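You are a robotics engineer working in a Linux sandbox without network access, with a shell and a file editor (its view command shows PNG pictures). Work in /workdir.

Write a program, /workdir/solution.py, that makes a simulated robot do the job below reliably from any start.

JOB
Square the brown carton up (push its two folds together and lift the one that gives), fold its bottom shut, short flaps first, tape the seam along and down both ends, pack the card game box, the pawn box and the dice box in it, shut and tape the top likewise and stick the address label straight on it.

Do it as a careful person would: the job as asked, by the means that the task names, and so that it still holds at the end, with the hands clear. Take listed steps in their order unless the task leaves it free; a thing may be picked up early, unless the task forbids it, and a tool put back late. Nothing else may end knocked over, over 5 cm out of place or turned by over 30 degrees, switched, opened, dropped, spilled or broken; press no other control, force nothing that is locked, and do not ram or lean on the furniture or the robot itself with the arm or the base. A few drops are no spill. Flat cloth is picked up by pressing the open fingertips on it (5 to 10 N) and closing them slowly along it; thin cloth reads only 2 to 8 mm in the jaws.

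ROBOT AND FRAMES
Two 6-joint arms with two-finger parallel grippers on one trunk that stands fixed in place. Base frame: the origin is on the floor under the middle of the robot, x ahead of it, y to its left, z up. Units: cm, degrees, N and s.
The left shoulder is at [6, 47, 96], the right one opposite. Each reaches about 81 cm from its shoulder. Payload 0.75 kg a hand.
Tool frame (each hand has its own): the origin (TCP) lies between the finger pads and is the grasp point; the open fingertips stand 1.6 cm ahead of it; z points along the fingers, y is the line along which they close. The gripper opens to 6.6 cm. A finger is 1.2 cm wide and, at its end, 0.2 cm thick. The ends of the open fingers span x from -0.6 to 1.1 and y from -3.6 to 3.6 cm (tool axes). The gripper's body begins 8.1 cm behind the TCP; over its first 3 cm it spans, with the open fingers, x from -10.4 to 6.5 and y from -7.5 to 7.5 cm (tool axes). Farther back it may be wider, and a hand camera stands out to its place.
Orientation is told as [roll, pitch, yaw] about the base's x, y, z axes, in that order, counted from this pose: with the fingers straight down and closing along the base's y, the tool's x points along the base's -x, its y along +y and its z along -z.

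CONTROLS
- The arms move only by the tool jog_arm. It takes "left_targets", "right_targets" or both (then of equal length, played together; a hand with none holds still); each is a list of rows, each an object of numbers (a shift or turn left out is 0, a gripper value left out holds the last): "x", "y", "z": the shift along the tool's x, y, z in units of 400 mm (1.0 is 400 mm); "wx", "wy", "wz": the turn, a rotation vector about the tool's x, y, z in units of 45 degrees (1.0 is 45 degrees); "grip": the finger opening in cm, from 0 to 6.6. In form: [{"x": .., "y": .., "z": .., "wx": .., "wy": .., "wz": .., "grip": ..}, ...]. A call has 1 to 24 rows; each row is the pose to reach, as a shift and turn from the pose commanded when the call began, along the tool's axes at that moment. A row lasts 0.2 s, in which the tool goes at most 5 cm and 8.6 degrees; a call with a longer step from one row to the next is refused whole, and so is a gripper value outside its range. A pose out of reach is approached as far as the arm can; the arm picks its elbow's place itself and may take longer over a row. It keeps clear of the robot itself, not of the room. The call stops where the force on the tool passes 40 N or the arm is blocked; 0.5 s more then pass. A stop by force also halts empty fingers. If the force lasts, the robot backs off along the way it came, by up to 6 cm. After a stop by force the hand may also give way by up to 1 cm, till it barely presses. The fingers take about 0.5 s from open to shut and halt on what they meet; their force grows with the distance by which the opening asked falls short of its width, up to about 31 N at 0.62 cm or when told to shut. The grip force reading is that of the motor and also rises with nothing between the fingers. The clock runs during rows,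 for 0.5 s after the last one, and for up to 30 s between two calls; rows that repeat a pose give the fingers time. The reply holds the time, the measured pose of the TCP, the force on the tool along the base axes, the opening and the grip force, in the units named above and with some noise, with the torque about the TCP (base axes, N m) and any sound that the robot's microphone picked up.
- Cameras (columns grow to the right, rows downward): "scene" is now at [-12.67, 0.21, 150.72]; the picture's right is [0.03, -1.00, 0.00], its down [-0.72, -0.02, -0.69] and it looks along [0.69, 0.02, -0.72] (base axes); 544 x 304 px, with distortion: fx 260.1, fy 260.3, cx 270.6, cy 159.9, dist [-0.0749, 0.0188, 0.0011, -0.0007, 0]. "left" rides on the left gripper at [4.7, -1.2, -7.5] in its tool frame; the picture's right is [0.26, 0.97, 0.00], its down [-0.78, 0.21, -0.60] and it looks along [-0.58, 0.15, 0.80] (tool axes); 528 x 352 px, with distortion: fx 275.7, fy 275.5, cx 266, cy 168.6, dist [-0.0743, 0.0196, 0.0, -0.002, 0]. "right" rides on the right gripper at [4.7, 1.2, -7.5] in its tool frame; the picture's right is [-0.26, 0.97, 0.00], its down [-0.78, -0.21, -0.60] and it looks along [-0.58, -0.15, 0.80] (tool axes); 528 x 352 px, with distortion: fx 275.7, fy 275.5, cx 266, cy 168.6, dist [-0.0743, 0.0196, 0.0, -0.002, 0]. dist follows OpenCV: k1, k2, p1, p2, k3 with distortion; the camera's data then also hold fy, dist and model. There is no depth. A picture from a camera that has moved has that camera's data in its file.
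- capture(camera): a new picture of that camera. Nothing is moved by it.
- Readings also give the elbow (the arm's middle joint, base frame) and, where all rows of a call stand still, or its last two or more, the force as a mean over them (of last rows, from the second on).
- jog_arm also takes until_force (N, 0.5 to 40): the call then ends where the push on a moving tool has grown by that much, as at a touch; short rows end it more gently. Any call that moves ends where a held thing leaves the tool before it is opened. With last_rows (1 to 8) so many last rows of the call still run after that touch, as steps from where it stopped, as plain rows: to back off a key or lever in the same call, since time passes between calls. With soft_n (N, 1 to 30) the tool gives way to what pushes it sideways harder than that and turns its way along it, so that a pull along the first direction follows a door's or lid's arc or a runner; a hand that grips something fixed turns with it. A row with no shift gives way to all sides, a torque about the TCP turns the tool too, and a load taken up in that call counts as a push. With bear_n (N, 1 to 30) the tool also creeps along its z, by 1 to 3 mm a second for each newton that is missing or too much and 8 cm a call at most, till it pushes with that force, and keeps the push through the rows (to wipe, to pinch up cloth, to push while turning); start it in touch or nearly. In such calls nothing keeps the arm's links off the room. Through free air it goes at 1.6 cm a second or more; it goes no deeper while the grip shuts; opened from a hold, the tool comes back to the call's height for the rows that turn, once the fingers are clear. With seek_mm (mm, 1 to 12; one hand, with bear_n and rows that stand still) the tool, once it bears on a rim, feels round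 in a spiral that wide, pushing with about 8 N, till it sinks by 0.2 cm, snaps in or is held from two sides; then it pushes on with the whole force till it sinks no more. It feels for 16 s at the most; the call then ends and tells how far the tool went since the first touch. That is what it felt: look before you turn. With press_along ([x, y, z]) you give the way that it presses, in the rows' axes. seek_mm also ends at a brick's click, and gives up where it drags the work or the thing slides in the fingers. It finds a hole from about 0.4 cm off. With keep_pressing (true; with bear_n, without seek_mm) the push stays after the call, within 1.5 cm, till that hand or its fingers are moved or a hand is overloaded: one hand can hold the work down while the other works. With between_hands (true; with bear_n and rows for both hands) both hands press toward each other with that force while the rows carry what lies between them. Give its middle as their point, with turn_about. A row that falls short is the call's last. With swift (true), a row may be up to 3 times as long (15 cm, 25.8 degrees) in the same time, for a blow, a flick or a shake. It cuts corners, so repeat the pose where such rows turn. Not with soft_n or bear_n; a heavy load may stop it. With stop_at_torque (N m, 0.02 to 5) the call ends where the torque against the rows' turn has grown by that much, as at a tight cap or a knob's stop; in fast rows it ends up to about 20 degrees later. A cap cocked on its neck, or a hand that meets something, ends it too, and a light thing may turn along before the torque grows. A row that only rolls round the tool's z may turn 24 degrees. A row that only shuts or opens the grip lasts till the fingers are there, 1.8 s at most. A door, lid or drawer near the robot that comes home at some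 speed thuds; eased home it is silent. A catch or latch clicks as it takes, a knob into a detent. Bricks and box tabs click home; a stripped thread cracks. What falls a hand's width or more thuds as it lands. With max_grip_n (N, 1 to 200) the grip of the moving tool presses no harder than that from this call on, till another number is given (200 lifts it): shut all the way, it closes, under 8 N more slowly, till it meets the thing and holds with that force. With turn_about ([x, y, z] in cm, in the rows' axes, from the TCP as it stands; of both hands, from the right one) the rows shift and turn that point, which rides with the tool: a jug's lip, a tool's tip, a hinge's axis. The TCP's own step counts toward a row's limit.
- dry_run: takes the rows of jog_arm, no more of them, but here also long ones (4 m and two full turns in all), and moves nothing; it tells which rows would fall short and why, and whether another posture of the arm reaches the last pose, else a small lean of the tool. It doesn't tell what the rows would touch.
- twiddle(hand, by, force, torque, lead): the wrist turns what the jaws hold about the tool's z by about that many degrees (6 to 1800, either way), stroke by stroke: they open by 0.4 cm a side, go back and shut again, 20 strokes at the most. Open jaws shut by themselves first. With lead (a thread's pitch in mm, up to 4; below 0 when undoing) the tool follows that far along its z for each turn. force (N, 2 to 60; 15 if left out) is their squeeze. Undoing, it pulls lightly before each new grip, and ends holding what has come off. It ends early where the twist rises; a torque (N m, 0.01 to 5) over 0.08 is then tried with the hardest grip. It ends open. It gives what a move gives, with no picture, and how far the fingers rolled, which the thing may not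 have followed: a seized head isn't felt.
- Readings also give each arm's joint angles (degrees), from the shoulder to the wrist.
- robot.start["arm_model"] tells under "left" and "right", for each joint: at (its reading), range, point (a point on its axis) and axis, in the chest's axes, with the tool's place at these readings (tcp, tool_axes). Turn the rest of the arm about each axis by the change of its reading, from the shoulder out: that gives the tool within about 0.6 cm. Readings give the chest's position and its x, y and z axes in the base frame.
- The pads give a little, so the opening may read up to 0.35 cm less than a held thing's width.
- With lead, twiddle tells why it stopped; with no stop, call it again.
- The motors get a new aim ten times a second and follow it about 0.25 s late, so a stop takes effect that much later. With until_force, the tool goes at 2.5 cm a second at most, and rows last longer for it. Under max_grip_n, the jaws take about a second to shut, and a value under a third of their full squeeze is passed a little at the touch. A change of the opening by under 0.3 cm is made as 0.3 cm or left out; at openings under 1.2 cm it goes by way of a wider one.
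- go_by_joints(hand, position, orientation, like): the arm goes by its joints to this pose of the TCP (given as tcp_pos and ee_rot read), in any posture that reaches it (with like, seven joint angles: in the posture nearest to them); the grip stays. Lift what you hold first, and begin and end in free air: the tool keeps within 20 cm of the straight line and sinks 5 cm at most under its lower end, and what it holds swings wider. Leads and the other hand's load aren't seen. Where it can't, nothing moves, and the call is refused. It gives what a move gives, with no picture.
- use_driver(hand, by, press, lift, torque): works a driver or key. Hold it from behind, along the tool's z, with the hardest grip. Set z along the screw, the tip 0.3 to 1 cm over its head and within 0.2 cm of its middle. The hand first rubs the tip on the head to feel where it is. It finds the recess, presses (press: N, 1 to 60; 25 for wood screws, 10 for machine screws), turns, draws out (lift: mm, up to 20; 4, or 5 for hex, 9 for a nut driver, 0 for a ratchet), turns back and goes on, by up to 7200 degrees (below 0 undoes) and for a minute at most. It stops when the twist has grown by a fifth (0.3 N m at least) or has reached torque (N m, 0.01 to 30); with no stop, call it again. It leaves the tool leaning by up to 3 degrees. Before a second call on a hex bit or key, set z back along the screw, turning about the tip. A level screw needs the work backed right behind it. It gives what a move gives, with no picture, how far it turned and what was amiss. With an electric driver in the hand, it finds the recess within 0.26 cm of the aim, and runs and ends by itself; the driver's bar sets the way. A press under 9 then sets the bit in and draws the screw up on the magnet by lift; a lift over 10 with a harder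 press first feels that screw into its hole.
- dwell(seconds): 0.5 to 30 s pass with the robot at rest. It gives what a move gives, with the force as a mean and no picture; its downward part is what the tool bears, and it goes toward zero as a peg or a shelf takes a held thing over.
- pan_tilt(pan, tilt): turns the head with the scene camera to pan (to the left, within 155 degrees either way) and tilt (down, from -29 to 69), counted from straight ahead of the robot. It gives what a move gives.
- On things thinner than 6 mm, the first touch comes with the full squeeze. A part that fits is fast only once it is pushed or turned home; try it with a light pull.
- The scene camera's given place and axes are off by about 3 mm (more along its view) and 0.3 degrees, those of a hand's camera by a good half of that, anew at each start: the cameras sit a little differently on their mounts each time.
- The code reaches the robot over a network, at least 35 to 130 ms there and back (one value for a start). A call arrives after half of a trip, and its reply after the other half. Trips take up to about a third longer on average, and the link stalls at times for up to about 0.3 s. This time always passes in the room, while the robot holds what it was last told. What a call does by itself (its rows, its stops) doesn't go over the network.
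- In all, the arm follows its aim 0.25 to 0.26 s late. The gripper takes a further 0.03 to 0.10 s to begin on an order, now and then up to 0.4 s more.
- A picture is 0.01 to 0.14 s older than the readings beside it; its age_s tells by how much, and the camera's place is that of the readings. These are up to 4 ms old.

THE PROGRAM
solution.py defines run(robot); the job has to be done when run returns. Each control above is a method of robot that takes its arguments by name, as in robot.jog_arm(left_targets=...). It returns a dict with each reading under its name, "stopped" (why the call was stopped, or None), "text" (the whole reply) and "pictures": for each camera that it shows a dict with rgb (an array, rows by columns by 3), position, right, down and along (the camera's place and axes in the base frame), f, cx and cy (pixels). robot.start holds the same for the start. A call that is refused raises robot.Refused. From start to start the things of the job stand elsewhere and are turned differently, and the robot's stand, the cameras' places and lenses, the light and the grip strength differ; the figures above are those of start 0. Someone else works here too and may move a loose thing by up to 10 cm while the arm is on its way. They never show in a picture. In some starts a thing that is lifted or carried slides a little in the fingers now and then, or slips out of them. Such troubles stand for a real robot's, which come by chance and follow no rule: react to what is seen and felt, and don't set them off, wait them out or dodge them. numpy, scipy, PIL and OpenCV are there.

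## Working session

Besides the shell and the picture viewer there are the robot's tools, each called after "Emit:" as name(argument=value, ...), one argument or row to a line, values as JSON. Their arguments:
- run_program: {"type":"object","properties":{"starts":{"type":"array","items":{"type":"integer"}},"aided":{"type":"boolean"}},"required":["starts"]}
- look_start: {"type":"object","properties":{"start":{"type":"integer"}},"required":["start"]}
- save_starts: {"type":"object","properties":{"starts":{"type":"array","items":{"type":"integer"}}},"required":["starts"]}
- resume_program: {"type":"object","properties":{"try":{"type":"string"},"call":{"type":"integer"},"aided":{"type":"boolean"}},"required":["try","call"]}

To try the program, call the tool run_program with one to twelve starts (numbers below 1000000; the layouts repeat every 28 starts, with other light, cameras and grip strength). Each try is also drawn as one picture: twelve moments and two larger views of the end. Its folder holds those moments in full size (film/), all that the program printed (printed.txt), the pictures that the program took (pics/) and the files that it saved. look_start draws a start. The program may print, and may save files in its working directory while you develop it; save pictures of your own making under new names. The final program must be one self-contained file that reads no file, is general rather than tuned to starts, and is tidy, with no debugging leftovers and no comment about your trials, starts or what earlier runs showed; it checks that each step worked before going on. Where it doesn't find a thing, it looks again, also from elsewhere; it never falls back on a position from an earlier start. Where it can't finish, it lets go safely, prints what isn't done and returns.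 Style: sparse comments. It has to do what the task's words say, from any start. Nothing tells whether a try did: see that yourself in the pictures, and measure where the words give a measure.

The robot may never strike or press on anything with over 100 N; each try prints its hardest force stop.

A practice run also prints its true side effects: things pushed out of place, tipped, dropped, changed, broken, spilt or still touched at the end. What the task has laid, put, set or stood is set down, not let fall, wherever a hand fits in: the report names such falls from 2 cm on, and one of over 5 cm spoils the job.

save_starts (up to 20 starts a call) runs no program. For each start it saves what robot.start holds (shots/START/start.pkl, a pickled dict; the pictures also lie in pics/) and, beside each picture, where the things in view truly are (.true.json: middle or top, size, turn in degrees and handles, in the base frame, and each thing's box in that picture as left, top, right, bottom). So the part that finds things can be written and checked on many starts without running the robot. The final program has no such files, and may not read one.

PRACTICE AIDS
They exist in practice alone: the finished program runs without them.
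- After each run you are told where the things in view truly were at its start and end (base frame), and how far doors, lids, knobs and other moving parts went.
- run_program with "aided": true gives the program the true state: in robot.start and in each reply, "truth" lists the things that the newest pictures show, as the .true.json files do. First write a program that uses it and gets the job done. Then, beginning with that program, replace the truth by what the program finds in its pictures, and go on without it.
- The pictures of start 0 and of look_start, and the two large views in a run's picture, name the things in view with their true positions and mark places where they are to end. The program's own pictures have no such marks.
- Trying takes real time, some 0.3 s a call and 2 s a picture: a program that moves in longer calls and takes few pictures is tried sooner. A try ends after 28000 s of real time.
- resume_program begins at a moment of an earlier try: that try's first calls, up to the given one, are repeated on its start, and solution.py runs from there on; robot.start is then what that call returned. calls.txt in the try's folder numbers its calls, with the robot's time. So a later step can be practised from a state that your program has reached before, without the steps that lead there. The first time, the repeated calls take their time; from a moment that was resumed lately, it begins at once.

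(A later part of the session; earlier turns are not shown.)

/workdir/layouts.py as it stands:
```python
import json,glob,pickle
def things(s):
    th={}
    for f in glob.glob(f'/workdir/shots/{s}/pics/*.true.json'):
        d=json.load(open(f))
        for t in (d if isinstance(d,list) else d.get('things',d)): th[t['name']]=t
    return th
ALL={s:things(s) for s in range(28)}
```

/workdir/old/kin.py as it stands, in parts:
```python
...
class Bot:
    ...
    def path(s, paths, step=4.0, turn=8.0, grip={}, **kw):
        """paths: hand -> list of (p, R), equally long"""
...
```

```bash
cd /workdir && cat src/20_arm.py
```

```text
JOINTS = [0, 1, 3, 4, 5, 6]
MOST_STRETCH = 59.4
# Degrees by which a joint trails: by friction alone, and per kg m of load by friction and by giving way.
LAG = vec(0.17, 0.27, 0.25, 0.22, 0.18, 0.28)
LOAD_LAG = vec(0.0, 0.8, 0.7, 2.0, 1.0, 1.0)
SAG = vec(3.0, 1.35, 1.35, 4.0, 3.0, 4.0)
STIFFNESS = vec(1.05, 4.6, 4.0, 0.6, 1.1, 0.18)  # N m per degree
MOST_STRAIN = vec(3.0, 0.0, 0.0, 2.0, 1.2, 1.0)
# Joint offsets, then the camera's turn and shift on its mount, then the shift of the arm's foot.
CALIBRATION_SPREAD = np.r_[[2.5] * 6, [0.2] * 3, [0.2] * 3, 0.7, 0.7, 0.15]
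# Corners of the gripper's rail, of the housing opposite its camera, and of that camera.
HAND = np.vstack([list(itertools.product(*sides)) for sides in (
    ((-2.5, 2.5), np.linspace(-7.6, 7.6, 7), (-10.3, -7.6)),
    ((-11.5, -9, -6.5), (-3, 0, 3), (-14, -9.5)),
    ((4.5, 6.4), (-2.5, 0, 2.5), (-9.5, -7.3)))])


def finger_points(opening, side, spare=0.0):
    return np.array([(x * (0.55 + 0.34 * back + spare), side * (opening / 2 + y), 1.6 - back + spare) for x in (-1, 1)
                     for back in (0, 1.3, 2.6, 4.4, 6.6) for y in (0.07 * back - spare, 0.2 + 0.39 * back + spare)])


def hand_points(opening):
    return np.vstack([HAND, finger_points(opening, -1)[1::2], finger_points(opening, 1)[1::2]])


class Arm:
    """Kinematics of one arm, with what pictures of the board have told about its errors."""

    def __init__(self, name, start):
        model, chest = start['arm_model'][name], np.array(start['chest position'], float)
        self.name, self.side = name, 1 if name == 'left' else -1
        self.home = np.array(model['at'])[JOINTS]
        self.limits = np.array(model['range'])[JOINTS]
        self.points = np.array(model['point'])[JOINTS] + chest
        self.axes = np.array([unit(model['axis'][j]) for j in JOINTS])
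        self.tool = Pose(model['tcp'] + chest, Rotation.from_matrix(np.array(model['tool_axes']).T).as_matrix())
        self.trim = np.zeros(6)
        self.read(start)
        self.mount = self.reading.inv() @ Camera(name, start['pictures'][name]).pose
        self.empty()
        self.forget()

    def forget(self, command=None):
        self.errors, self.doubt = np.zeros(len(CALIBRATION_SPREAD)), np.diag(CALIBRATION_SPREAD ** 2)
        self.restart(command)

    def empty(self):
        """Forgets what the hand held: its name and width, mass and middle, outline, and the way it came."""
        self.held, self.load, self.cargo, self.trail = None, (0.0, np.zeros(3)), np.zeros((0, 3)), []
        self.contact = Z

    def read(self, reply):
        self.reading = Pose(reply[self.name + '_tcp_pos'], from_rpy(reply[self.name + '_ee_rot']))
        self.joints = np.array(reply[self.name + '_joint angles'])[JOINTS]
        self.opening, self.squeeze = reply[self.name + '_gripper_width'], reply[self.name + '_gripper_force']
        self.force = np.array(reply[self.name + '_ft_force']) #dev

    def restart(self, command=None):
        self.command, self.adrift = command or self.reading, command is None
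        self.goal, self.goal_joints = self.pose, self.joints + self.errors[:6]
        self.lead, self.push, self.strain = np.zeros(6), np.zeros(3), np.zeros(6)

    def chain(self, q):
        R, t, points, axes = np.eye(3), np.zeros(3), [], []
        for point, axis, angle in zip(self.points, self.axes, q - self.home):
            points.append(R @ point + t)
            axes.append(R @ axis)
            step = turn(axis * angle)
            t, R = t + R @ (point - step @ point), R @ step
        return Pose(t, R) @ self.tool, np.array(points), np.array(axes)

    @property
    def bounds(self):
        return self.limits.T + self.errors[:6] + [[2], [-2]]

    def stretch(self, pose):
        """The distance from the shoulder to the wrist."""
        return np.linalg.norm(pose @ (-20 * Z) - self.points[1] - self.errors[12:])

    def within_reach(self, pose):
        """The pose, leaned toward the shoulder where the arm is too short for it."""
        for _ in range(2):
            stretch, point = self.stretch(pose), pose @ self.contact
            if stretch > MOST_STRETCH:
                axis = np.cross(pose @ (-20 * Z) - point, self.points[1] - point) / stretch
                pose = pose.turned(unit(axis) * min(11, np.degrees((stretch - MOST_STRETCH) / np.linalg.norm(axis))), point)
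        return pose

    def solve(self, pose, q, rounds=30, free_wrist=False):
        """True joint angles near q for this pose, and how far they miss it."""
        pose = self.within_reach(pose).shifted(-self.errors[12:])
        low, high = self.bounds + free_wrist * np.outer([-999, 999], [0, 0, 0, 1, 1, 1])
        for _ in range(rounds):
            now, points, axes = self.chain(q)
            miss = np.r_[pose.p - now.p, 20 * cv2.Rodrigues(pose.R @ now.R.T)[0].ravel()]
            if np.linalg.norm(miss) < 0.01:
                break
            J = np.vstack([np.cross(axes, now.p - points).T, 20 * axes.T])
            step = np.degrees(J.T @ np.linalg.solve(J @ J.T + 0.3 * np.eye(6), miss))
            q = np.clip(q + step / max(1, np.abs(step).max() / 20), low, high)
        return q, np.linalg.norm(miss)

    def postures(self, pose):
        """The joint angles for this pose with the wrist bent either way."""
        if self.stretch(pose) > MOST_STRETCH + 7:
            return []
        wrist = pose @ (-20 * Z) - self.points[1]
        seed = vec(-self.side * np.degrees(np.arctan2(wrist[1], wrist[0])), 10, 90, 0, 60, 0)
        q, miss = self.solve(pose, seed, rounds=80, free_wrist=True)
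        both = [wrap(q), wrap(q * [1, 1, 1, 1, -1, 1] + [0, 0, 0, 180, 0, 180])]
        return [q for q, miss in (self.solve(pose, q) for q in both) if miss < 0.3]

    def follow(self, q, poses):
        """Joint angles along straight legs through the poses; None if out of reach or if the wrist would whirl."""
        track = [q]
        for a, b in zip(poses, poses[1:]):
            gap = b.minus(a)
            count = int(max(np.linalg.norm(gap[:3]) / 8, np.linalg.norm(gap[3:]) / 3)) + 1
            for i in range(count):
                q, miss = self.solve(a.toward(b, (i + 1) / count), q)
                if miss > 0.5 or np.abs(q - track[-1]).max() > 25:
                    return None
                track.append(q)
        return np.array(track)

    def best_track(self, poses):
        """The easiest way through the poses from any posture, with its cost."""
        tracks = [t for t in (self.follow(q, poses) for q in self.postures(poses[0])) if t is not None]
        costs = [np.abs(np.diff(t, axis=0)).max(initial=0) + np.abs(t[0] - self.goal_joints).max() / 20
                 + np.maximum(15 - np.minimum(t - self.bounds[0], self.bounds[1] - t), 0).max() for t in tracks]
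        strained = 5 * max(0, max(map(self.stretch, poses)) - 57)
        return (tracks[np.argmin(costs)], min(costs) + strained) if tracks else (None, np.inf)

    def easiest(self, ways):
        return min(ways, key=lambda poses: self.best_track(poses)[1])

    def either_way(self, poses):
        """These poses or the same with the hand rolled half round."""
        return self.easiest([poses, [pose @ Pose(R=turn(180 * Z)) for pose in poses]])

    def hull(self, q):
        """Balls that cover the arm, the hand and what it holds: middles and radii."""
        tool, points, _ = self.chain(q)
        wrist = tool @ (-20 * Z)
        links = np.vstack([np.linspace(points[1], points[2], 5), np.linspace(points[2], wrist, 9),
                           np.linspace(wrist, tool @ (-13 * Z), 3)])
        hand = tool @ np.vstack([hand_points(self.opening), self.cargo])
        return np.vstack([links, hand]) + self.errors[12:], np.r_[[3.8] * len(links), [0] * len(hand)]

    def true_pose(self, errors):
        change = self.chain(self.joints + errors[:6])[0].minus(self.chain(self.joints)[0])
        return self.reading.nudged(change).shifted(errors[12:])

    @property
    def pose(self):
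        return self.true_pose(self.errors)

    @property
    def eye(self):
        return self.mount.nudged(self.errors[6:12])

    def camera_pose(self, errors=None):
        errors = self.errors if errors is None else errors
        return self.true_pose(errors) @ self.mount.nudged(errors[6:12])

    def learn(self, seen, spread):
        """Kalman update with a camera pose measured on the board."""
        noise = spread + np.diag(np.repeat([0.15, 0.08], 3) ** 2)
        errors = self.errors.copy()
        for _ in range(2):
            guess = self.camera_pose(errors)
            H = np.array([self.camera_pose(errors + 0.1 * e).minus(guess) * 10 for e in np.eye(len(errors))]).T
            gain = self.doubt @ H.T @ np.linalg.inv(H @ self.doubt @ H.T + noise)
            errors = self.errors + gain @ (seen.minus(guess) + H @ (errors - self.errors))
        change = errors - self.errors
        self.errors, self.doubt = errors, self.doubt - gain @ H @ self.doubt
        self.goal_joints = self.goal_joints + change[:6]
        self.goal = self.chain(self.goal_joints)[0].shifted(errors[12:])

    def levers(self, q):
        tool, points, axes = self.chain(q)
        return np.cross(axes, tool @ self.contact - points) / 100

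    def torques(self, q):
        """What the weight of the arm and its load puts on each joint (kg m)."""
        tool, points, axes = self.chain(q)
        masses = ((0.8, 0.35 * points[1] + 0.65 * points[2], 2), (0.75, (points[2] + tool @ (-20 * Z)) / 2, 3),
                  (0.8, tool @ (-11 * Z), 6), (self.load[0], tool @ self.load[1], 6))
        return sum(mass * np.cross(axes, at - points)[:, 2] * (np.arange(6) < joints) for mass, at, joints in masses) / -100

    def needed_strain(self):
        """How far to lead the soft joints so that they stop giving way to the present load."""
        miss = self.goal_joints - self.joints - self.errors[:6]
        return np.clip(self.strain + 0.8 * miss, -MOST_STRAIN, MOST_STRAIN)

    def plan(self, poses, push, strain, ramp):
        """For each pose the push (N), the joint angles, the side of their friction, and the pose to command."""
        q, lead, steps = self.goal_joints, self.lead, []
        efforts = np.linspace(np.r_[self.push, self.strain], np.r_[push, strain], ramp + 1)
        for k, pose in enumerate(poses):
            push, strain = np.split(efforts[min(k + 1, ramp)], [3])
            after, miss = self.solve(pose, q)
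            if miss > 1.5:
                raise Failed(f'the {self.name} hand cannot reach {np.round(pose.p)}')
            torques = self.torques(after)
            q, lead = after, np.clip(lead + 6 * (after - q), -1, 1)
            ahead = lead * (LAG + LOAD_LAG * np.abs(torques)) - SAG * torques + self.trim
            ahead = ahead + self.levers(q) @ push / STIFFNESS + strain
            steps.append((pose, push, strain, q, lead, self.chain(q - self.errors[:6] + ahead)[0]))
        return steps

    def row(self, command, grip):
        local = self.command.inv() @ command
        values = np.r_[local.p / 40, turn_of(local.R) / 45]
        row = dict(zip(('x', 'y', 'z', 'wx', 'wy', 'wz'), map(float, values)))
        return row if grip is None else dict(row, grip=float(grip))


def short_steps(plans):
    """Splits the steps whose commands lie farther apart than a row may go."""
    short, last = {arm: [] for arm in plans}, {arm: arm.command for arm in plans}
    for steps in zip(*plans.values()):
        gaps = [step[-1].minus(last[arm]) for arm, step in zip(plans, steps)]
        count = int(max(max(np.linalg.norm(g[:3]) / 8.4, np.linalg.norm(g[3:]) / 4.8) for g in gaps)) + 1
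        for arm, step in zip(plans, steps):
            short[arm] += [(*step[:-1], last[arm].toward(step[-1], (i + 1) / count)) for i in range(count)]
            last[arm] = step[-1]
    return short


def spare_room(room, wanted):
    """How much more room than wanted there is all along a track; near a cramped end, less will do."""
    rise = 0.3 * np.arange(len(room)) - 0.5
    return (room - np.minimum(wanted, np.minimum(room[0] + rise, room[-1] + rise[::-1]))).min()


class Body:
    """Both arms and the cameras, moved along paths of true poses."""

    def __init__(self, robot):
        self.robot = robot
        self.left, self.right = Arm('left', robot.start), Arm('right', robot.start)
        self.arms, self.sounds = (self.left, self.right), ''
        self.things = {'table': Block(Pose(), (0, -99, 0), (150, 99, TABLE)),
                       'stand': Block(Pose(), (-40, -60, 0), (21, 60, 83.5))}

    def take(self, reply):
        for arm in self.arms:
            arm.read(reply)
            if reply['stopped']:
                arm.restart()
        self.sounds += str(reply.get('heard') or '')
        return reply

    def heard(self, sound):
        """Whether this sound has come since the last time of asking."""
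        found, self.sounds = sound in self.sounds, self.sounds.replace(sound, '')
        return found

    def drive(self, paths, speed=15.0, grip=None, push=None, firm=False, spin=32.0, **options):
        """Plays {arm: poses} together at this speed (cm/s), each hand pushing with the force given for it."""
        fine, ramp = {arm: [arm.goal] for arm in paths}, 0
        pushes = {arm: np.zeros(3) if push is None else push.get(arm, np.zeros(3)) for arm in paths}
        change = max(np.linalg.norm(pushes[arm] - arm.push) for arm in paths)
        for k in range(max(map(len, paths.values()))):
            legs = {arm: (fine[arm][-1], poses[min(k, len(poses) - 1)]) for arm, poses in paths.items()}
            gaps = [b.minus(a) for a, b in legs.values()]
            count = max(max(np.linalg.norm(g[3:]) / speed, np.linalg.norm(g[:3]) / spin) for g in gaps)
            count = max(1, int(np.ceil(max(count / 0.2, 0 if k else change / 2.5) - 1e-6)))
            ramp = ramp or count
            for arm, (a, b) in legs.items():
                fine[arm] += [a.toward(b, (i + 1) / count) for i in range(count)]
        plans = {arm: arm.plan(poses[1:], pushes[arm], arm.needed_strain() * firm, ramp) for arm, poses in fine.items()}
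        self.play(plans, grip if isinstance(grip, dict) else dict.fromkeys(paths, grip), options)

    def play(self, plans, grips, options):
        losses = 0
        while any(plans.values()):
            plans = short_steps(plans)
            rows = {arm.name + '_targets': [arm.row(step[-1], grips.get(arm)) for step in steps[:24]]
                    for arm, steps in plans.items()}
            stopped = self.take(self.robot.jog_arm(**rows, **options))['stopped']
            # A pad that comes off the card also counts as a thing lost, so the opening decides.
            row = stopped and re.search(r'row (\d+)', stopped)
            done = int(row[1]) - 1 if row else 0 if stopped else 24
            for arm, steps in plans.items():
                arm.trail += [step[3] for step in steps[:done:4]]
                if not stopped:
                    arm.goal, arm.push, arm.strain, arm.goal_joints, arm.lead, arm.command = steps[:24][-1]
            self.check_holds()
            losses += bool(stopped)
            if stopped and ('left the tool' not in stopped or losses > 5):
                raise Failed(stopped)
            plans = {arm: steps[done:] for arm, steps in plans.items()}

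    def move(self, arm, *poses, **options):
        self.drive({arm: poses}, **options)

    def glide(self, arm, *stops):
        """Moves gently through these joint angles."""
        stops = [arm.goal_joints, *stops]
        track = np.vstack([np.linspace(a, b, int(np.abs(b - a).max() / 24) + 2)[1:] for a, b in zip(stops, stops[1:])])
        self.move(arm, *(arm.chain(q)[0].shifted(arm.errors[12:]) for q in track), spin=41)

    def settle(self, *arms, within=0.2, tries=2):
        """Trims the command until the readings are at the goal; for free air only."""
        for _ in range(tries):
            misses = {arm: arm.goal.minus(arm.pose) for arm in arms}
            off = [arm for arm, m in misses.items() if np.linalg.norm(m * np.repeat([0.2, 1], 3)) > within]
            if not off:
                return
            for arm in off:
                miss = arm.goal_joints - arm.joints - arm.errors[:6]
                miss[np.abs(miss) < 0.12] = 0
                arm.trim = np.clip(arm.trim + 0.7 * miss * (np.abs(arm.lead) == 1), -1.5, 1.5)
                arm.lead = np.where(miss == 0, arm.lead, np.sign(miss))
            self.drive({arm: [arm.goal] for arm in off})

    def grip(self, arm, opening, force=200):
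        rows = {arm.name + '_targets': [arm.row(arm.command, opening)] * 2}
        self.take(self.robot.jog_arm(**rows, max_grip_n=force))

    def lower(self, arm, name, pose):
        """Lowers the open fingers around a thing."""
        self.move(arm, pose, speed=5)
        if arm.pose.p[2] > pose.p[2] + 0.9:
            raise Failed(f'a finger has landed on the {name}')

    def seize(self, arm, name, least, most, force=200):
        """Shuts the fingers on a thing, which has to keep them so far apart."""
        self.grip(arm, 0, force)
        S(arm) #dev
        if not least <= arm.opening <= most:
            raise Failed(f'the fingers missed the {name}')
        arm.held, arm.trail = (name, least), [arm.goal_joints]

    def release(self, arm, opening):
        arm.empty()
        self.grip(arm, opening)

    def check_holds(self):
        for arm in self.arms:
            if arm.held and arm.opening < 0.8 * arm.held[1]:
                name = arm.held[0]
                arm.empty()
                raise Failed(f'the {name} slipped out of the fingers')

    def let_go(self):
        """Takes back what the hands carry, opens them and draws them clear."""
        paths = {}
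        for arm in self.arms:
            with contextlib.suppress(Failed):
                for q in arm.trail[::-1] if arm.held else ():
                    self.jump(arm, q)
            arm.empty()
            back = Z if arm.goal.R[2, 2] < -0.85 else unit(0.3 * Z - arm.goal.R[:, 2])
            paths[arm], q = [arm.goal] * 3, arm.goal_joints
            for distance in range(2, 25, 2):
                if self.room(arm, [q])[0] > (3 if distance > 10 else 9):
                    break
                q, miss = arm.solve(arm.goal.shifted(distance * back), q)
                paths[arm] += [arm.goal.shifted(distance * back)] * int(miss < 1)
        with contextlib.suppress(Failed):
            self.drive(paths, speed=8, grip=6.6, max_grip_n=200)

    def room(self, arm, track, ignore=()):
        """For each set of joint angles, the least distance between this arm and anything else."""
        other = self.left if arm is self.right else self.right
        others, reach = other.hull(other.goal_joints)
        blocks = [block for name, block in self.things.items() if name not in ignore]
        return np.array([min((cdist(points, others) - reach - radii[:, None]).min() - 1,
                             *((block.distance(points) - radii).min() for block in blocks))
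                         for points, radii in map(arm.hull, track)])

    def effort(self, arm, poses, *touched):
        """How awkward and how cramped it is for this arm to follow the poses."""
        track, cost = arm.best_track(poses)
        if track is None:
            return cost
        room = self.room(arm, track, ('table', *touched))
        return cost + 8 * max(0, 2.5 - room.min()) + 6 * np.mean(np.maximum(0, 3.5 - room) ** 2)

    def jump(self, arm, q, splits=3):
        """Goes by the joints, which also makes the commanded pose known."""
        aimed = np.clip(q - arm.errors[:6] - SAG * arm.torques(q), *(arm.limits + [0.5, -0.5]).T)
        command = arm.chain(aimed)[0]
        try:
            reply = self.robot.go_by_joints(hand=arm.name, position=command.p.tolist(),
                                            orientation=to_rpy(command.R).tolist(), like=np.insert(aimed, 2, 0).tolist())
        except self.robot.Refused as refusal:
            if not splits:
                raise Failed(f'the {arm.name} arm would not move: {refusal}')
            self.jump(arm, (arm.goal_joints + q) / 2, splits - 1)
            return self.jump(arm, q, splits - 1)
        stopped = self.take(reply)['stopped']
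        arm.restart(None if stopped else command)
        arm.trim, arm.trail = np.zeros(6), arm.trail + [arm.goal_joints]
        self.check_holds()
        if stopped:
            raise Failed(f'the {arm.name} arm was stopped: {stopped}')

    def travel(self, arm, goal):
        """Goes to these joint angles, over and around what is in the way."""
        start, chance = arm.goal_joints, np.random.default_rng(0)
        up, out = vec(0, -12, 0, 0, 0, 0), vec(-15, 0, 0, 0, 0, 0)
        routes = [[]] + [[start + a * up + c * out, goal + b * up + c * out]
                         for c in (0, 1, 3) for a, b in ((1, 1), (2, 2), (3, 3), (1, 3), (3, 1))]
        routes += [[start + up, (start + goal) / 2 + 2 * up + chance.normal(0, 30, 6), goal + up] for _ in range(30)]
        best = (-np.inf, None, None)
        for route in routes:
            stops = [start, *np.clip(np.reshape(route, (-1, 6)), *arm.bounds), goal]
            legs = [np.linspace(a, b, int(np.abs(b - a) @ (1, 1, 0.8, 0.4, 0.4, 0.2) / 4) + 2)
                    for a, b in zip(stops, stops[1:])]
            room = self.room(arm, np.vstack(legs))
            best = max(best, (spare_room(room, 3.5), room, stops), key=lambda choice: choice[0])
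            if best[0] > 0:
                break
        _, room, stops = best
        if spare_room(room, 1.3) < -0.3:
            raise Failed(f'the {arm.name} arm found no free way')
        for q in stops[1:]:
            self.jump(arm, q)

    def reach(self, arm, pose, then=(), **options):
        """Goes through free air to the pose, in a posture from which the further poses can be followed."""
        track, _ = arm.best_track([pose, *then])
        if track is None:
            raise Failed(f'the {arm.name} arm has no posture for the work at {np.round(pose.p)}')
        arm.opening = max(arm.opening, options.get('grip', 0))
        straight = arm.follow(arm.goal_joints, [arm.goal, pose])
        direct = straight is not None and np.abs(straight[-1] - track[0]).max() < 20 and not arm.adrift
        if direct:
            direct = spare_room(self.room(arm, straight), 2.5) > 0 and np.abs(np.diff(straight, axis=0)).max() < 16
        if not direct:
            self.travel(arm, track[0])
        self.move(arm, pose, **{'speed': 20, 'spin': 40, **options})

    def picture(self, name):
        return Camera(name, self.robot.capture(camera=name)['pictures'][name])
```

```bash
cd /workdir && cat lg lqq dryall; ./lg 108_start23 | cut -c1-170 | head -60; cat dry.py | head -120
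```

```text
#!/bin/bash
# lg [run dir]: log without tape details
cd /workdir; D=$(ls -d runs/*$1 | tail -1); echo $D; grep -v '\] ~' $D/log.txt | sed 's/^  File.* in /@/' | grep -v '^    \|^Traceback\|^$' | sed 's/  */ /g; s/\[ /[/g; s/ \]/]/g; s/\. / /g; s/\.\]/]/g' | awk '/^@/{printf "%s ",$0;next}1'
#!/bin/bash
for d in runs/$1_start*; do ./lq $(basename $d) | grep -v "G roller\|gun (\|SOUND\|lowest\|^.[0-9]*. at \|C?\|real time\|^$\|shift\|\] top f\|boxes c\|address label\|handle 2\|\] *lag" | sed -E 's/(far|near) (f\S+) sk\S+ sl\S+ (y\S+)/\1 \2 \3/' | grep -v "\] \(far f4.8 y-0.3\|near f5.4 y0.4\)" | cut -c1-170; done
#!/bin/bash
cd /workdir; export OMP_NUM_THREADS=1 OPENBLAS_NUM_THREADS=1
echo ${@:-$(seq 0 27)} | tr ' ' '\n' | xargs -P2 -I{} sh -c 'LAYOUT={} python3 dry.py > tmp/dry_{}.txt 2>&1'
for n in ${@:-$(seq 0 27)}; do echo "== $n $(grep -h "shift\|gun (\|steepest" tmp/dry$n/log.txt | cut -d" " -f2- | tr "\n" " ")"; grep -v "^left\|^right\|^ok\|gun tape\|gun hover\|gun press\|make_way\|^  \|^Trace\|^ time" tmp/dry_$n.txt | sed 's/ work / /; s/NEAR //' | cut -c1-110; grep -A99 Trace tmp/dry_$n.txt | grep -o "in [a-z_]*$" | tr '\n' ' '; done
runs/108_start23
[57] see [41.8 -19.7 89] yaw -58.9 th 100.9 [0 0 0 0] q0.95 err [-0.1 -0] 1.2 th+1 [-1 0 -1 -0]
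[62] see [41.4 -19.5 89] yaw -57.8 th 91.1 [35 35 0 0] q0.83 err [-0.1 -0.1] 1.3 th+3 [2 -8 -1 -0]
[64] C [41.5 -19.4 89] yaw -59.1 th 88.3 [55 60 1 0]
[71] see [41.5 -19.3 89] yaw -57.6 th 92.4 [66 57 0 0] q0.97 err [-0.1 0] 1.2 th+2 [-0 -6 -1 -0]
[73] see [41.5 -19.4 89] yaw -57.8 th 91.9 [66 57 0 0] q0.97 err [-0 -0.1] 1.0 th+1 [-0 -6 -1 -0]
[75] STOPPED jog_arm stopped in row 2 (right hand): the held thing left the tool; the commanded pose is now the measured one
[76] crease 1.98 3.9
[81] see [41.5 -19.2 89] yaw -57.3 th 92.4 [94 57 0 0] q0.97 err [0 -0] 0.8 th+1 [-2 -6 -1 -0]
[83] see [41.4 -19.2 89] yaw -57.0 th 92.4 [94 57 0 0] q0.94 err [-0 -0] 1.2 th+1 [-2 -6 -1 -0]
[85] STOPPED jog_arm stopped in row 2 (right hand): the held thing left the tool; the commanded pose is now the measured one
[86] crease 1.96 3.3
[91] see [41.4 -18.9 89] yaw -58.6 th 92.4 [94 94 0 0] q0.97 err [0.1 -0] 0.9 th+0 [-2 -3 -1 -0]
[93] see [41.4 -18.9 89] yaw -58.6 th 92.4 [94 94 0 0] q0.96 err [0.1 -0.1] 0.9 th+0 [-2 -3 -1 -0]
[95] r tip [34.4 -22.9 99.2] miss [-0.1 0.3 -0.1 -0 0.2 -0.3] F [0 1.1 3.8] w 0.24
[101] see [41.8 -21.4 89] yaw -32.0 th 92.4 [94 94 0 0] q0.97 err [0 -0] -0.1 th+0 [-2 -3 -1 0]
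[105] see [41.8 -21.4 89] yaw -31.9 th 92.4 [94 94 0 0] q0.97 err [0 -0] -0.1 th+0 [-2 -3 -1 0]
[110] see [42 -21.8 89] yaw -32.1 th 92.4 [94 94 39 39] q0.96 err [0.2 -0.1] 0.3 th+0 [-2 -3 0 2]
[113] lag 8:-0.2 20:-0.6 35:-0.1 50:0.1 70:0.9 90:1.9
[114] see [41.8 -21.7 89] yaw -33.1 th 90.0 [94 94 90 90] q0.87 err [-0.1 -0.1] -0.3 th+2 [-2 -3 -0 -0]
[117] l tip [37.5 -18.6 94.9] miss [-1.7 -1.4 0.5 -0.1 0.3 0.3] F [-0.6 1.6 9.2] w 6.6
[119] see [41.8 -22.1 89] yaw -32.4 th 89.8 [94 94 90 90] q0.89 err [0.1 0] 0.3 th+2 [-2 -3 1 -0]
[120] gun (0, 0)
[122] see tape gun q0.90 err [-0 0] 0 
[122] gun (0, 0)
[126] see tape gun q0.88 err [-0 -0] 0 
[128] r tip [40.1 -60.1 77] miss [0.3 0.1 0.1 -0.1 0.1 -0.1] F [0.1 -0.5 1.7] w 2.22
[134] handle 2.23
[134] G roller [-0.3 0.2 0.1] turn [-2 1 0] 2.18
[141] far f4.8 sk8 sl0.0 y-0.3 (12.4,-0.1,-3.8) (11.1,0.1,-3.3)R (10.8,0.1,-0.5)R
[158] top f4.8 sk0 sl-0.2 y0.0 (8.9,0.4,1.6)R (8.8,0.2,1.5) (6.3,-0.1,1.6)R (3.3,0.2,1.6)R (0.7,0.3,1.6)R (-1.8,0.3,1.5)R (-4.4,0.3,1.5)R (-6.9,0.1,1.5)R (-9.0,0.2,1.5)R
[163] SOUND heard: snap, rip
[167] near f5.4 sk0 sl-0.5 y0.4 (-14.3,0.3,-2.4)R (-14.3,0.4,-2.2) (-13.5,0.1,-4.5)R
[171] SOUND heard: snap
[173] G roller [-0.4 -1.7 -0.4] turn [-2 3 -6] 2.29
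[184] see [41.2 -22 89] yaw -31.5 th 89.8 [94 94 90 90] q0.98 err [0.1 -0.1] 0.1 th+2 [-2 -3 -0 -0]
[194] see [41.2 -22 89] yaw -31.5 th 89.5 [94 94 90 90] q0.98 err [0.1 -0.1] 0.1 th+1 [-2 -3 -0 -0]
[199] C [41 -22 92] yaw -30.2 th 88.2 [96 97 90 90]
[199] closed in -0.27
[201] C [42.3 -18.3 97.7] yaw -50.3 z [-0.69 -0.15 0.71] th 88.3 [96 97 90 90]
[201] closed in -0.2
[203] C [42.1 -18.1 93.4] yaw -100.2 z [0.86 0.12 0.5] th 91.7 [0 -0 0 -0]
[203] closed in -0.16
[205] C [44.1 -18.1 82.8] yaw -116.3 th 91.7 [0 -0 0 -0]
[205] closed in -0.13
[215] scores [np.float64(4978.0), np.float64(4032.0)]
[215] see [44 -18 81.2] yaw -116.8 th 89.7 [0 0 0 0] q1.00 err [-0.1 0.1] -0.3 th-2 [0 0 -0 0]
[215] ALL DONE
[215] real time 584.27
# offline run of solution.py with a robot that follows exactly; catches reach errors
import sys, os, pickle, numpy as np
sys.path.insert(0, '/workdir'); import shape
g = {'__name__': 'sol'}
src = open('/workdir/solution.py').read()
exec(compile(src, 'solution.py', 'exec'), g)
import layouts
N = int(os.environ.get('LAYOUT', 0))
class Stub:
    class Refused(Exception): pass
    def __init__(s): s.start = pickle.load(open(f'/workdir/shots/{N}/start.pkl', 'rb')) if not g['RESUME'] else {}; s.t = 0; s.lo = {}; s.hi = {}; s.near = {}; s.exact = {}
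    def __getattr__(s, name):
        def call(**kw):
            job = g['SPY'].job; r = dict(stopped=None, text='', clock=s.t, heard='rip' if name == 'jog_arm' else '')
            tr = {}
            for a in (job.left, job.right):
                tr[a] = [(a.joints, a.opening)]
                q = a.joints; p = a.reading; w = a.opening
                rows = kw.get(a.name + '_targets')
                if rows:
                    last = g['Pose']()
                    for row in rows:
                        l = g['Pose'](40 * np.array([row[k] for k in 'xyz']), g['turn'](45 * np.array([row['w' + k] for k in 'xyz'])))
                        d = l.minus(last); last = l; w = row.get('grip', w) or 2.17
                        if np.linalg.norm(d[:3]) > 8.6 or np.linalg.norm(d[3:]) > 5: print('ROW TOO LONG', g['SPY'].n, d.round(1))
                        p = a.command @ l; q2 = a.solve(p.shifted(a.errors[12:]), q)[0]
                        if abs(q2 - q).max() > 24: print('FAST JOINT', g['SPY'].n, a.name, (q2 - q).round(), q.round())
                        q = q2; tr[a].append((q, w))
                        s.lo[a.name] = np.minimum(s.lo.get(a.name, q), q); s.hi[a.name] = np.maximum(s.hi.get(a.name, q), q)
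                if kw.get('hand') == a.name: q = np.delete(kw['like'], 2); p = a.chain(q)[0]
                if rows and s.exact.get(a) is not None: q = s.exact[a] - a.errors[:6]; p = a.chain(q)[0]
                r.update({a.name + '_tcp_pos': p.p, a.name + '_ee_rot': g['to_rpy'](p.R), a.name + '_joint angles': np.insert(q, 2, 0), a.name + '_ft_force': [0, 0, 0], a.name + '_torque': [0, 0, 0], a.name + '_gripper_width': w, a.name + '_gripper_force': 4})
            s.exact = {}
            where = [f.name for f in __import__('traceback').extract_stack()[3:-2]]
            n = max(map(len, tr.values())); worst = {}
            for k in sorted(set(range(1, n, 3)) | {n - 1} - {0}):
                cl = {a: shape.cloud(a, t[min(k, len(t) - 1)][0] + a.errors[:6], t[min(k, len(t) - 1)][1]) for a, t in tr.items()}
                found = {'arms': shape.gap(*cl.values())}
                for a, c in cl.items():
                    found[a.name + ' table'] = min((round(float((v[:, 2] - np.where(v[:, 0] < 21, 83.3, 75.9)).min()), 1) + 1.5 * (p == 'finger'), p) for p, v in c.items())
                    for key, ob in job.things.items():
                        if key not in ('table', 'stand') and not (key == 'carton' and set(where) & {'pack', 'crease', 'flip', 'swivel', 'run', 'square_up', 'stand_up', 'fold_short_flaps', 'fold_long_flaps'}): found[a.name + ' ' + key] = min((round(float(ob.distance(v).min()), 1), p) for p, v in c.items() if p != 'finger')
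                for key, f in found.items(): worst[key] = min(worst.get(key, f), f)
            for key, f in worst.items():
                if f[0] < (2.5 if key == 'arms' else 1.2) and f[0] < s.near.get((key, *f[1:]), 99) - 0.5: s.near[(key, *f[1:])] = f[0]; print('NEAR', g['SPY'].n + 1, key, *f, *where[-5:-2])
            s.t += 0.6 + 0.2 * max(len(kw.get(k + '_targets', [])) for k in ('left', 'right')) + kw.get('seconds', 0)
            if name == 'capture': r['pictures'] = {kw['camera']: pickle.load(open('/workdir/shots/0/start.pkl', 'rb'))['pictures'][kw['camera']]}
            return r
        return call
os.makedirs(f'/workdir/tmp/dry{N}', exist_ok=True); os.chdir(f'/workdir/tmp/dry{N}')
r = Stub()
if not g['RESUME']:
    th = layouts.ALL[N]; b = th['packing board']
    def find_board(c): g['SPY'].truth.update(th); return g['flat_pose'](*b['centre'][:2], b['yaw'] + 90)
    g['find_board'] = find_board; g['locate_camera'] = lambda c, b, s: (c.pose, np.eye(6) * 1e-4)
g['Station'].locate = lambda j, c, name, near=None: None if name == 'label' and j.left.held else near if near else j.things[name].pose if name in j.things else (lambda p: g['flat_pose'](*p.p[:2], g['wrap'](p.yaw, 180), 75.9 + g['BOUNDS'][name][0]))(g['true_pose'](j, name))
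g['Station'].locate_carton = lambda j, c, like, sides=(): (0, like if like.angle > 5 else g['true_carton'](j, g['Carton'].lying(j.board, 2), th))
g['Station'].shows_inside = (lambda f: lambda j, n: (f(j, n), True)[1])(g['Station'].shows_inside); g['PATIENCE'] = 0; g['Station'].seen = (0,)
def seize(j, arm, name, least, most, force=200): j.grip(arm, max(0.01, (least + most) / 2)); arm.held = (name, least)
g['Body'].seize = seize
g['TP'] = lambda *a: None; g['TS'] = lambda j, c, *a: c
plain = g['short_steps']; MARG = {}; STEPS = set(vars(g['Job'])) - {'hold', 'put'} | {'make_way', 'shows_inside', 'lookout', 'leave'}
def short_steps(plans):
    where = [f.name for f in __import__('traceback').extract_stack() if f.name in STEPS][-1:]
    for a, st in plans.items():
        for s_ in st:
            m = np.minimum(s_[3] - a.bounds[0], a.bounds[1] - s_[3]); m[2] = 99; e = MARG.setdefault((*where, a.name), [0, (99, 0), 99]); e[:] = max(e[0], a.stretch(s_[0])), min(e[1], (m.min(), m.argmin())), min(e[2], abs(s_[3][4]))
    out = plain(plans); r.exact = {a: st[:24][-1][3] for a, st in out.items()}; return out
g['short_steps'] = short_steps
g['STIFFNESS'] *= 1e3
g['run'](r)
log = open('log.txt').read()
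print(log if len(sys.argv) > 1 else log[log.index('Traceback'):] if 'Traceback' in log else 'ok', 'time', round(r.t))
pickle.dump(MARG, open('marg.pkl', 'wb'))
for k in r.lo: print(k, r.lo[k].round(), r.hi[k].round())
```

```bash
cd /workdir && cat src/10_geom.py | sed -n 1,130p; cat layouts.py; cat tmp/r.py
```

```text
"""Squares a carton, tapes its bottom, packs it, tapes its top and labels it. Units: cm, degrees."""
import contextlib
import copy
import itertools
import re
from functools import partial

import cv2
import numpy as np
from scipy.optimize import least_squares, minimize
from scipy.spatial.distance import cdist
from scipy.spatial.transform import Rotation

X, Y, Z = np.eye(3)
DOWN = np.diag([-1.0, 1.0, -1.0])
TABLE = 75.9


class Failed(Exception):
    """A step has not worked."""


class Jammed(Failed):
    """The long flaps have not gone down."""


def vec(*a):
    return np.array(a, float)


def unit(v):
    return np.asarray(v, float) / np.linalg.norm(v)


def turn(w):
    return cv2.Rodrigues(np.radians(np.asarray(w, float)))[0]


def turn_of(R):
    return Rotation.from_matrix(R).as_rotvec(degrees=True)


def from_rpy(angles):
    return Rotation.from_euler('xyz', angles, degrees=True).as_matrix() @ DOWN


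def to_rpy(R):
    return Rotation.from_matrix(R @ DOWN).as_euler('xyz', degrees=True)


def aim(z, y):
    """Axes with this z and a y as near to the given one as can be."""
    z = unit(z)
    y = unit(y - z * (z @ y))
    return np.column_stack([np.cross(y, z), y, z])


def sind(a):
    return np.sin(np.radians(a))


def cosd(a):
    return np.cos(np.radians(a))


def wrap(a, period=360):
    return (a + period / 2) % period - period / 2


def heading(azimuth, dip=0):
    return vec(cosd(azimuth) * cosd(dip), sind(azimuth) * cosd(dip), -sind(dip))


def pointing(azimuth, dip):
    """Tool axes that point this way, with the fingers side by side and the camera underneath."""
    return aim(heading(azimuth, dip), heading(azimuth + 90))


class Pose:
    def __init__(self, p=(0, 0, 0), R=np.eye(3)):
        self.p, self.R = np.array(p, float), np.array(R, float)

    def __matmul__(self, other):
        if isinstance(other, Pose):
            return Pose(self.p + self.R @ other.p, self.R @ other.R)
        return self.p + np.asarray(other, float) @ self.R.T

    def inv(self):
        return Pose(-self.R.T @ self.p, self.R.T)

    def shifted(self, d):
        return Pose(self.p + d, self.R)

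    def turned(self, w, about=None):
        about = self.p if about is None else about
        return Pose(about + turn(w) @ (self.p - about), turn(w) @ self.R)

    def nudged(self, x):
        return Pose(self.p + x[3:6], turn(x[:3]) @ self.R)

    def minus(self, other):
        return np.r_[turn_of(self.R @ other.R.T), self.p - other.p]

    def toward(self, other, part):
        return self.nudged(other.minus(self) * part)

    @property
    def yaw(self):
        return np.degrees(np.arctan2(self.R[1, 0], self.R[0, 0]))


def flat_pose(x, y, yaw, z=TABLE):
    return Pose((x, y, z), turn(Z * yaw))


class Block:
    """A solid box between two corners given in its own frame."""

    def __init__(self, pose, low, high):
        self.pose, self.low, self.high = pose, vec(*low), vec(*high)

    def distance(self, points):
        local = (points - self.pose.p) @ self.pose.R
        out = np.maximum(self.low - local, local - self.high)
        return np.linalg.norm(np.maximum(out, 0), axis=-1) + np.minimum(out.max(-1), 0)

    def points(self, count=2):
        return self.pose @ np.array(list(itertools.product(*np.linspace(self.low, self.high, count).T)))


import json,glob,pickle
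def things(s):
    th={}
    for f in glob.glob(f'/workdir/shots/{s}/pics/*.true.json'):
        d=json.load(open(f))
        for t in (d if isinstance(d,list) else d.get('things',d)): th[t['name']]=t
    return th
ALL={s:things(s) for s in range(28)}
import sys; sys.path.insert(0,'/workdir')
from lib import *
class Stop(Exception): pass
def stretch(j, step, carton):
    j=copy.copy(j); j.things=dict(j.things); j.carton=carton; out={}
    j.swivel=lambda *a: None
    def reach(arm,pose,then=(),**k):
        out[arm.name]=(max(map(arm.stretch,[pose,*then])), int(np.argmax([arm.stretch(p) for p in [pose,*then]])), arm.best_track([pose,*then])[0] is not None)
        if len(out)==2: raise Stop
    j.reach=reach; j.spot=lambda *a: carton.pose
    try: getattr(j,step)()
    except Stop: pass
    return out
j,_=snap('106_start23',54)
for step,yaw,ang in (('fold_short_flaps',-60,80),('fold_short_flaps',-60,90),('fold_short_flaps',-60,102),('fold_short_flaps',-60,114),('fold_long_flaps',-32,90),('flip',-34,90)):
    print(step,ang)
    for x in (39,43,47):
        row=[stretch(j,step,Carton.standing(x,y,yaw,ang)) for y in (-12,-14,-16,-18,-20,-22)]
        print('  ',x,*[f"{o['left'][0]:.1f}@{o['left'][1]}{'' if o['left'][2] else '!'}" for o in row],'| R',*[f"{o['right'][0]:.0f}{'' if o['right'][2] else '!'}" for o in row])
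for path in sorted(glob.glob('runs/104*')+glob.glob('runs/106*')+glob.glob('runs/09[35]*')):
    run=os.path.basename(path); d=load(run); n=next((e['n'] for e in d['log'] if 'stand_up' in e['fn']),None)
    if n: j,_=snap(run,n); print(int(run[9:])%28,*[j.spot(*a).p[:2].astype(int) for a in ((-60,),(-32,),(30,-16))],end='; ')
```

```bash
cd /workdir && ./lg 106_start21 | cut -c1-190 | sed -n '/\[25[0-9]\]/,$p' | head -50; cat lib.py | head -40; cat ed.py
```

```text
[251] inside 3425
[251] boxes c [-0.1 1.5 1.9] -0/0
[253] see [42.5 -25.9 81.2] yaw -90.9 th 92.4 [0 0 0 0] q0.99 err [-0.1 0] -0.7 th+0 [0 -0 -0 1]
[255] see [42.5 -25.9 81.2] yaw -90.8 th 92.4 [0 0 0 0] q0.99 err [-0 0.1] -0.6 th+0 [0 -0 -0 1]
[259] r tip [41 -25.9 83.5] miss [0.1 0.2 -0.1 -0 0.1 -0.1] F [0.9 -0.3 1.5] w 0.0
[260] r tip [42.1 -25.8 79.7] miss [0.2 -0.4 -0.6 0.2 0.1 0.3] F [-1.3 -0.4 -2.2] w 0.0
[264] see [42.9 -26 81.2] yaw -90.6 th 92.4 [0 0 0 0] q0.98 err [0.2 0] -0.8 th+0 [0 -0 0 1]
[265] pawn box relay left [37 0 75.9] 25.0 [9 0 180] [0 0.25 2.48]
[267] see pawn box q0.99 err [-0 0] -1 
[272] see pawn box q0.71 err [-0 0.1] 0 
[273] STOPPED jog_arm stopped in row 3 (left hand): the force on the tool passed its limit at 53 N (the readings are from after the stop); the commanded pose is now the measured one
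[273] PRINT stopped in row 3 (left hand): the force on the tool passed its limit at 53 N (the readings are from after the stop); the commanded pose is now the measured one; trying again
[273] at pack put_in relay pick lower move drive play
[280] see [42.8 -26 81.2] yaw -90.6 th 92.4 [0 0 0 0] q0.98 err [0.1 0] -0.7 th+0 [0 -0 0 1]
[281] pawn box relay left [37 0 75.9] 25.0 [9 0 180] [0 0.25 2.48]
[283] see pawn box q0.99 err [-0 0.1] 0 
[288] see pawn box q0.81 err [0 0.1] 0 
[289] PRINT a finger has landed on the pawn box; trying again
[289] at pack put_in relay pick lower
[294] see [42.8 -26 81.2] yaw -90.6 th 92.4 [0 0 0 0] q0.98 err [0.1 0] -0.7 th+0 [0 -0 0 1]
[295] pawn box relay left [37 0 75.9] 25.0 [9 0 180] [0 0.25 2.48]
[297] see pawn box q0.99 err [-0 0.1] 0 
[300] STOPPED jog_arm stopped in row 1 (left hand): the force on the tool passed its limit at 45 N (the readings are from after the stop); the commanded pose is now the measured one
[300] PRINT stopped in row 1 (left hand): the force on the tool passed its limit at 45 N (the readings are from after the stop); the commanded pose is now the measured one; trying again
[300] at pack put_in relay pick settle drive play
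[307] see [42.8 -26 81.2] yaw -90.6 th 92.4 [0 0 0 0] q0.98 err [0.1 0] -0.7 th+0 [0 -0 0 1]
[308] pawn box relay left [37 0 75.9] 25.0 [9 0 180] [0 0.25 2.48]
[310] see pawn box q0.99 err [-0 0.1] -1 
[313] STOPPED jog_arm stopped in row 1 (left hand): the force on the tool passed its limit at 54 N (the readings are from after the stop); the commanded pose is now the measured one
[313] PRINT stopped in row 1 (left hand): the force on the tool passed its limit at 54 N (the readings are from after the stop); the commanded pose is now the measured one; trying again
[313] at pack put_in relay pick settle drive play
[320] see [42.7 -26 81.2] yaw -90.5 th 92.4 [0 0 0 0] q0.98 err [0 0] -0.6 th+0 [0 -0 0 1]
[321] pawn box relay left [37 0 75.9] 25.0 [9 0 180] [0 0.25 2.48]
[323] see pawn box q0.99 err [-0 0.1] -1 
[328] see pawn box q0.80 err [0 0.1] 0 
[329] STOPPED jog_arm stopped in row 4 (left hand): the force on the tool passed its limit at 54 N (the readings are from after the stop); the commanded pose is now the measured one
[329] PRINT stopped in row 4 (left hand): the force on the tool passed its limit at 54 N (the readings are from after the stop); the commanded pose is now the measured one; trying again
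[329] at pack put_in relay pick lower move drive play
[336] see [42.7 -26 81.2] yaw -90.5 th 92.4 [0 0 0 0] q0.98 err [0 0] -0.6 th+0 [0 -0 0 1]
[337] pawn box relay left [37 0 75.9] 25.0 [9 0 180] [0 0.25 2.48]
[339] see pawn box q0.99 err [-0 0.1] -1 
[344] see pawn box q0.81 err [0 0.2] 0 
[345] PRINT a finger has landed on the pawn box; trying again
[345] at pack put_in relay pick lower
[350] see [42.7 -26 81.2] yaw -90.5 th 92.4 [0 0 0 0] q0.98 err [0 0] -0.6 th+0 [0 -0 0 1]
[351] pawn box relay left [37 0 75.9] 25.0 [9 0 180] [0 0.25 2.48]
[353] see pawn box q0.99 err [-0 0.1] -1 
[356] STOPPED jog_arm stopped in row 1 (left hand): the force on the tool passed its limit at 43 N (the readings are from after the stop); the commanded pose is now the measured one
[356] Traceback (most recent call last):
@run @experiment @insist @pack @put_in @relay @pick @settle @drive @play <run_path>.Failed: stopped in row 1 (left hand): the force on the tool passed its limit at 43 N (the readings are fro
# offline access to the library: from lib import *
import glob, pickle, os, functools
exec(''.join(open(f).read() for f in sorted(glob.glob('/workdir/src/[1-9]*.py'))))
del print
@functools.lru_cache(4)
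def load(run): return pickle.load(open(min(glob.glob(f'/workdir/runs/{run}*'), key=len) + '/dev.pkl', 'rb'))
class SPY: n = 0; truth = {}; fresh = {}
def snap(run, n):
    """The job as it was after call n, and that call's picture if any."""
    old = load(run)
    j = Job.__new__(Job); j.__dict__.update(unpack(pickle.loads(old['snaps'][n]))); j.arms = (j.left, j.right)
    for a in j.arms: a.__dict__.setdefault('cargo', np.zeros((0, 3)))
    j.__dict__.setdefault('things', {})
    if old.get('backdrop'): j.backdrop = unpack(old['backdrop'])
    else:
        src = old if 5 in old['pics'] else load('007'); c = Camera(*src['pics'][min(src['pics'])]); j.backdrop = c
    SPY.truth = {}; SPY.n = n
    for e in old['log']:
        if e['n'] <= n: SPY.truth.update(e['truth']); SPY.fresh = e['truth']
    cam = None
    if n in old['pics']:
        cam = Camera(*old['pics'][n]); cam = cam.at(cam.pose if cam.name == 'scene' else getattr(j, cam.name).camera_pose())
    return j, cam
def flush(): print('\n'.join(re.sub(r' +', ' ', l) for l in LINES)); LINES.clear()
def dsnap(n, call=None):
    old = pickle.load(open(f'/workdir/tmp/dry{n}/dev.pkl', 'rb')); j = Job.__new__(Job); j.__dict__.update(unpack(pickle.loads(old['snaps'][call or max(old['snaps'])]))); j.arms = (j.left, j.right); return j
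def sub(f,*pairs):
    f='/workdir/'+f; s=open(f).read()
    for a,b in zip(pairs[::2],pairs[1::2]):
        assert s.count(a)==1,(f,a,s.count(a))
        s=s.replace(a,b)
    open(f,'w').write(s)
def redef(f,name,text):
    """Replaces the function or method of this name."""
    import re
    f='/workdir/'+f; s=open(f).read()
    m=list(re.finditer(r'^( *)def %s\(' % name,s,re.M)); assert len(m)==1,(name,len(m)); m=m[0]
    e=re.search(r'\n+ {0,%d}\S' % len(m[1]),s[m.end():])
    end=m.end()+e.start() if e else len(s.rstrip())
    open(f,'w').write(s[:m.start()]+text.strip('\n')+s[end:])
```

```bash
cd /workdir && cat > tmp/lay.py <<'E'
import sys; sys.path.insert(0,'/workdir')
import layouts, numpy as np, cv2
S={'card game box':(9,5.6,(0,160,0)),'pawn box':(7,5.2,(255,0,0)),'dice box':(5.8,4,(0,0,255)),'address label':(7.6,11.4,(150,150,150)),'label feeder':(12,12,(0,0,0))}
W,H=210,200; im=np.full((H*4,W*7,3),255,np.uint8)
for n,th in layouts.ALL.items():
    ox,oy=(n%7)*W,(n//7)*H
    def px(p): return np.c_[ox+(32-p[:,1])*3, oy+(75-p[:,0])*3].astype(np.int32)
    def rect(c,yaw,a,b,col):
        t=np.radians(yaw); R=np.array([[np.cos(t),-np.sin(t)],[np.sin(t),np.cos(t)]])
        cv2.polylines(im,[px(np.array(c[:2])+np.array([(-a,-b),(a,-b),(a,b),(-a,b)])/2@R.T)],True,col,1,cv2.LINE_AA)
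    for k,(a,b,col) in S.items():
        if k in th: rect(th[k]['centre'],th[k]['yaw'],a,b,col)
    rect((43,-14),-60,21,16,(0,120,200))
    cv2.putText(im,str(n),(ox+4,oy+16),0,0.5,(0,0,0)); cv2.rectangle(im,(ox,oy),(ox+W,oy+H),(200,200,200))
cv2.imwrite('/workdir/tmp/lay.png',im)
E
python3 tmp/lay.py; sed -n 1,30p src/40_carton.py
```

```text
LONG, WIDE, HIGH, FLAP, CARD = 22.0, 16.0, 10.0, 8.0, 0.4
FAR_END, NEAR_END, LEFT_SIDE, RIGHT_SIDE = range(4)
ENDS, LONG_SIDES = (FAR_END, NEAR_END), (LEFT_SIDE, RIGHT_SIDE)
LYING = np.array([[0.0, 0, 1], [1, 0, 0], [0, 1, 0]])


class Carton:
    """Its frame lies in the middle of the tube: x along the seam, z toward the end that is worked on."""

    def __init__(self, pose, angle=90.0, flaps=(0, 0, 0, 0), sealed=False):
        self.pose, self.angle, self.flaps, self.sealed = pose, angle, vec(*flaps), sealed

    @classmethod
    def lying(cls, base, angle):
        """Lying on a long wall; the base frame is under the middle of that wall, with x along the tube."""
        return cls(base @ Pose((0, -WIDE / 2 * cosd(angle), CARD + WIDE / 2 * sind(angle)), LYING), angle)

    @classmethod
    def standing(cls, x, y, yaw, angle, flaps=(0, 0, 0, 0), sealed=False):
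        return cls(flat_pose(x, y, yaw, TABLE + HIGH / 2 + 0.05 + (CARD / 2 if sealed else FLAP)), angle, flaps, sealed)

    @property
    def upright(self):
        return self.pose.R[2, 2] > 0.7

    @property
    def base(self):
        return self.pose @ Carton.lying(Pose(), self.angle).pose.inv()
```

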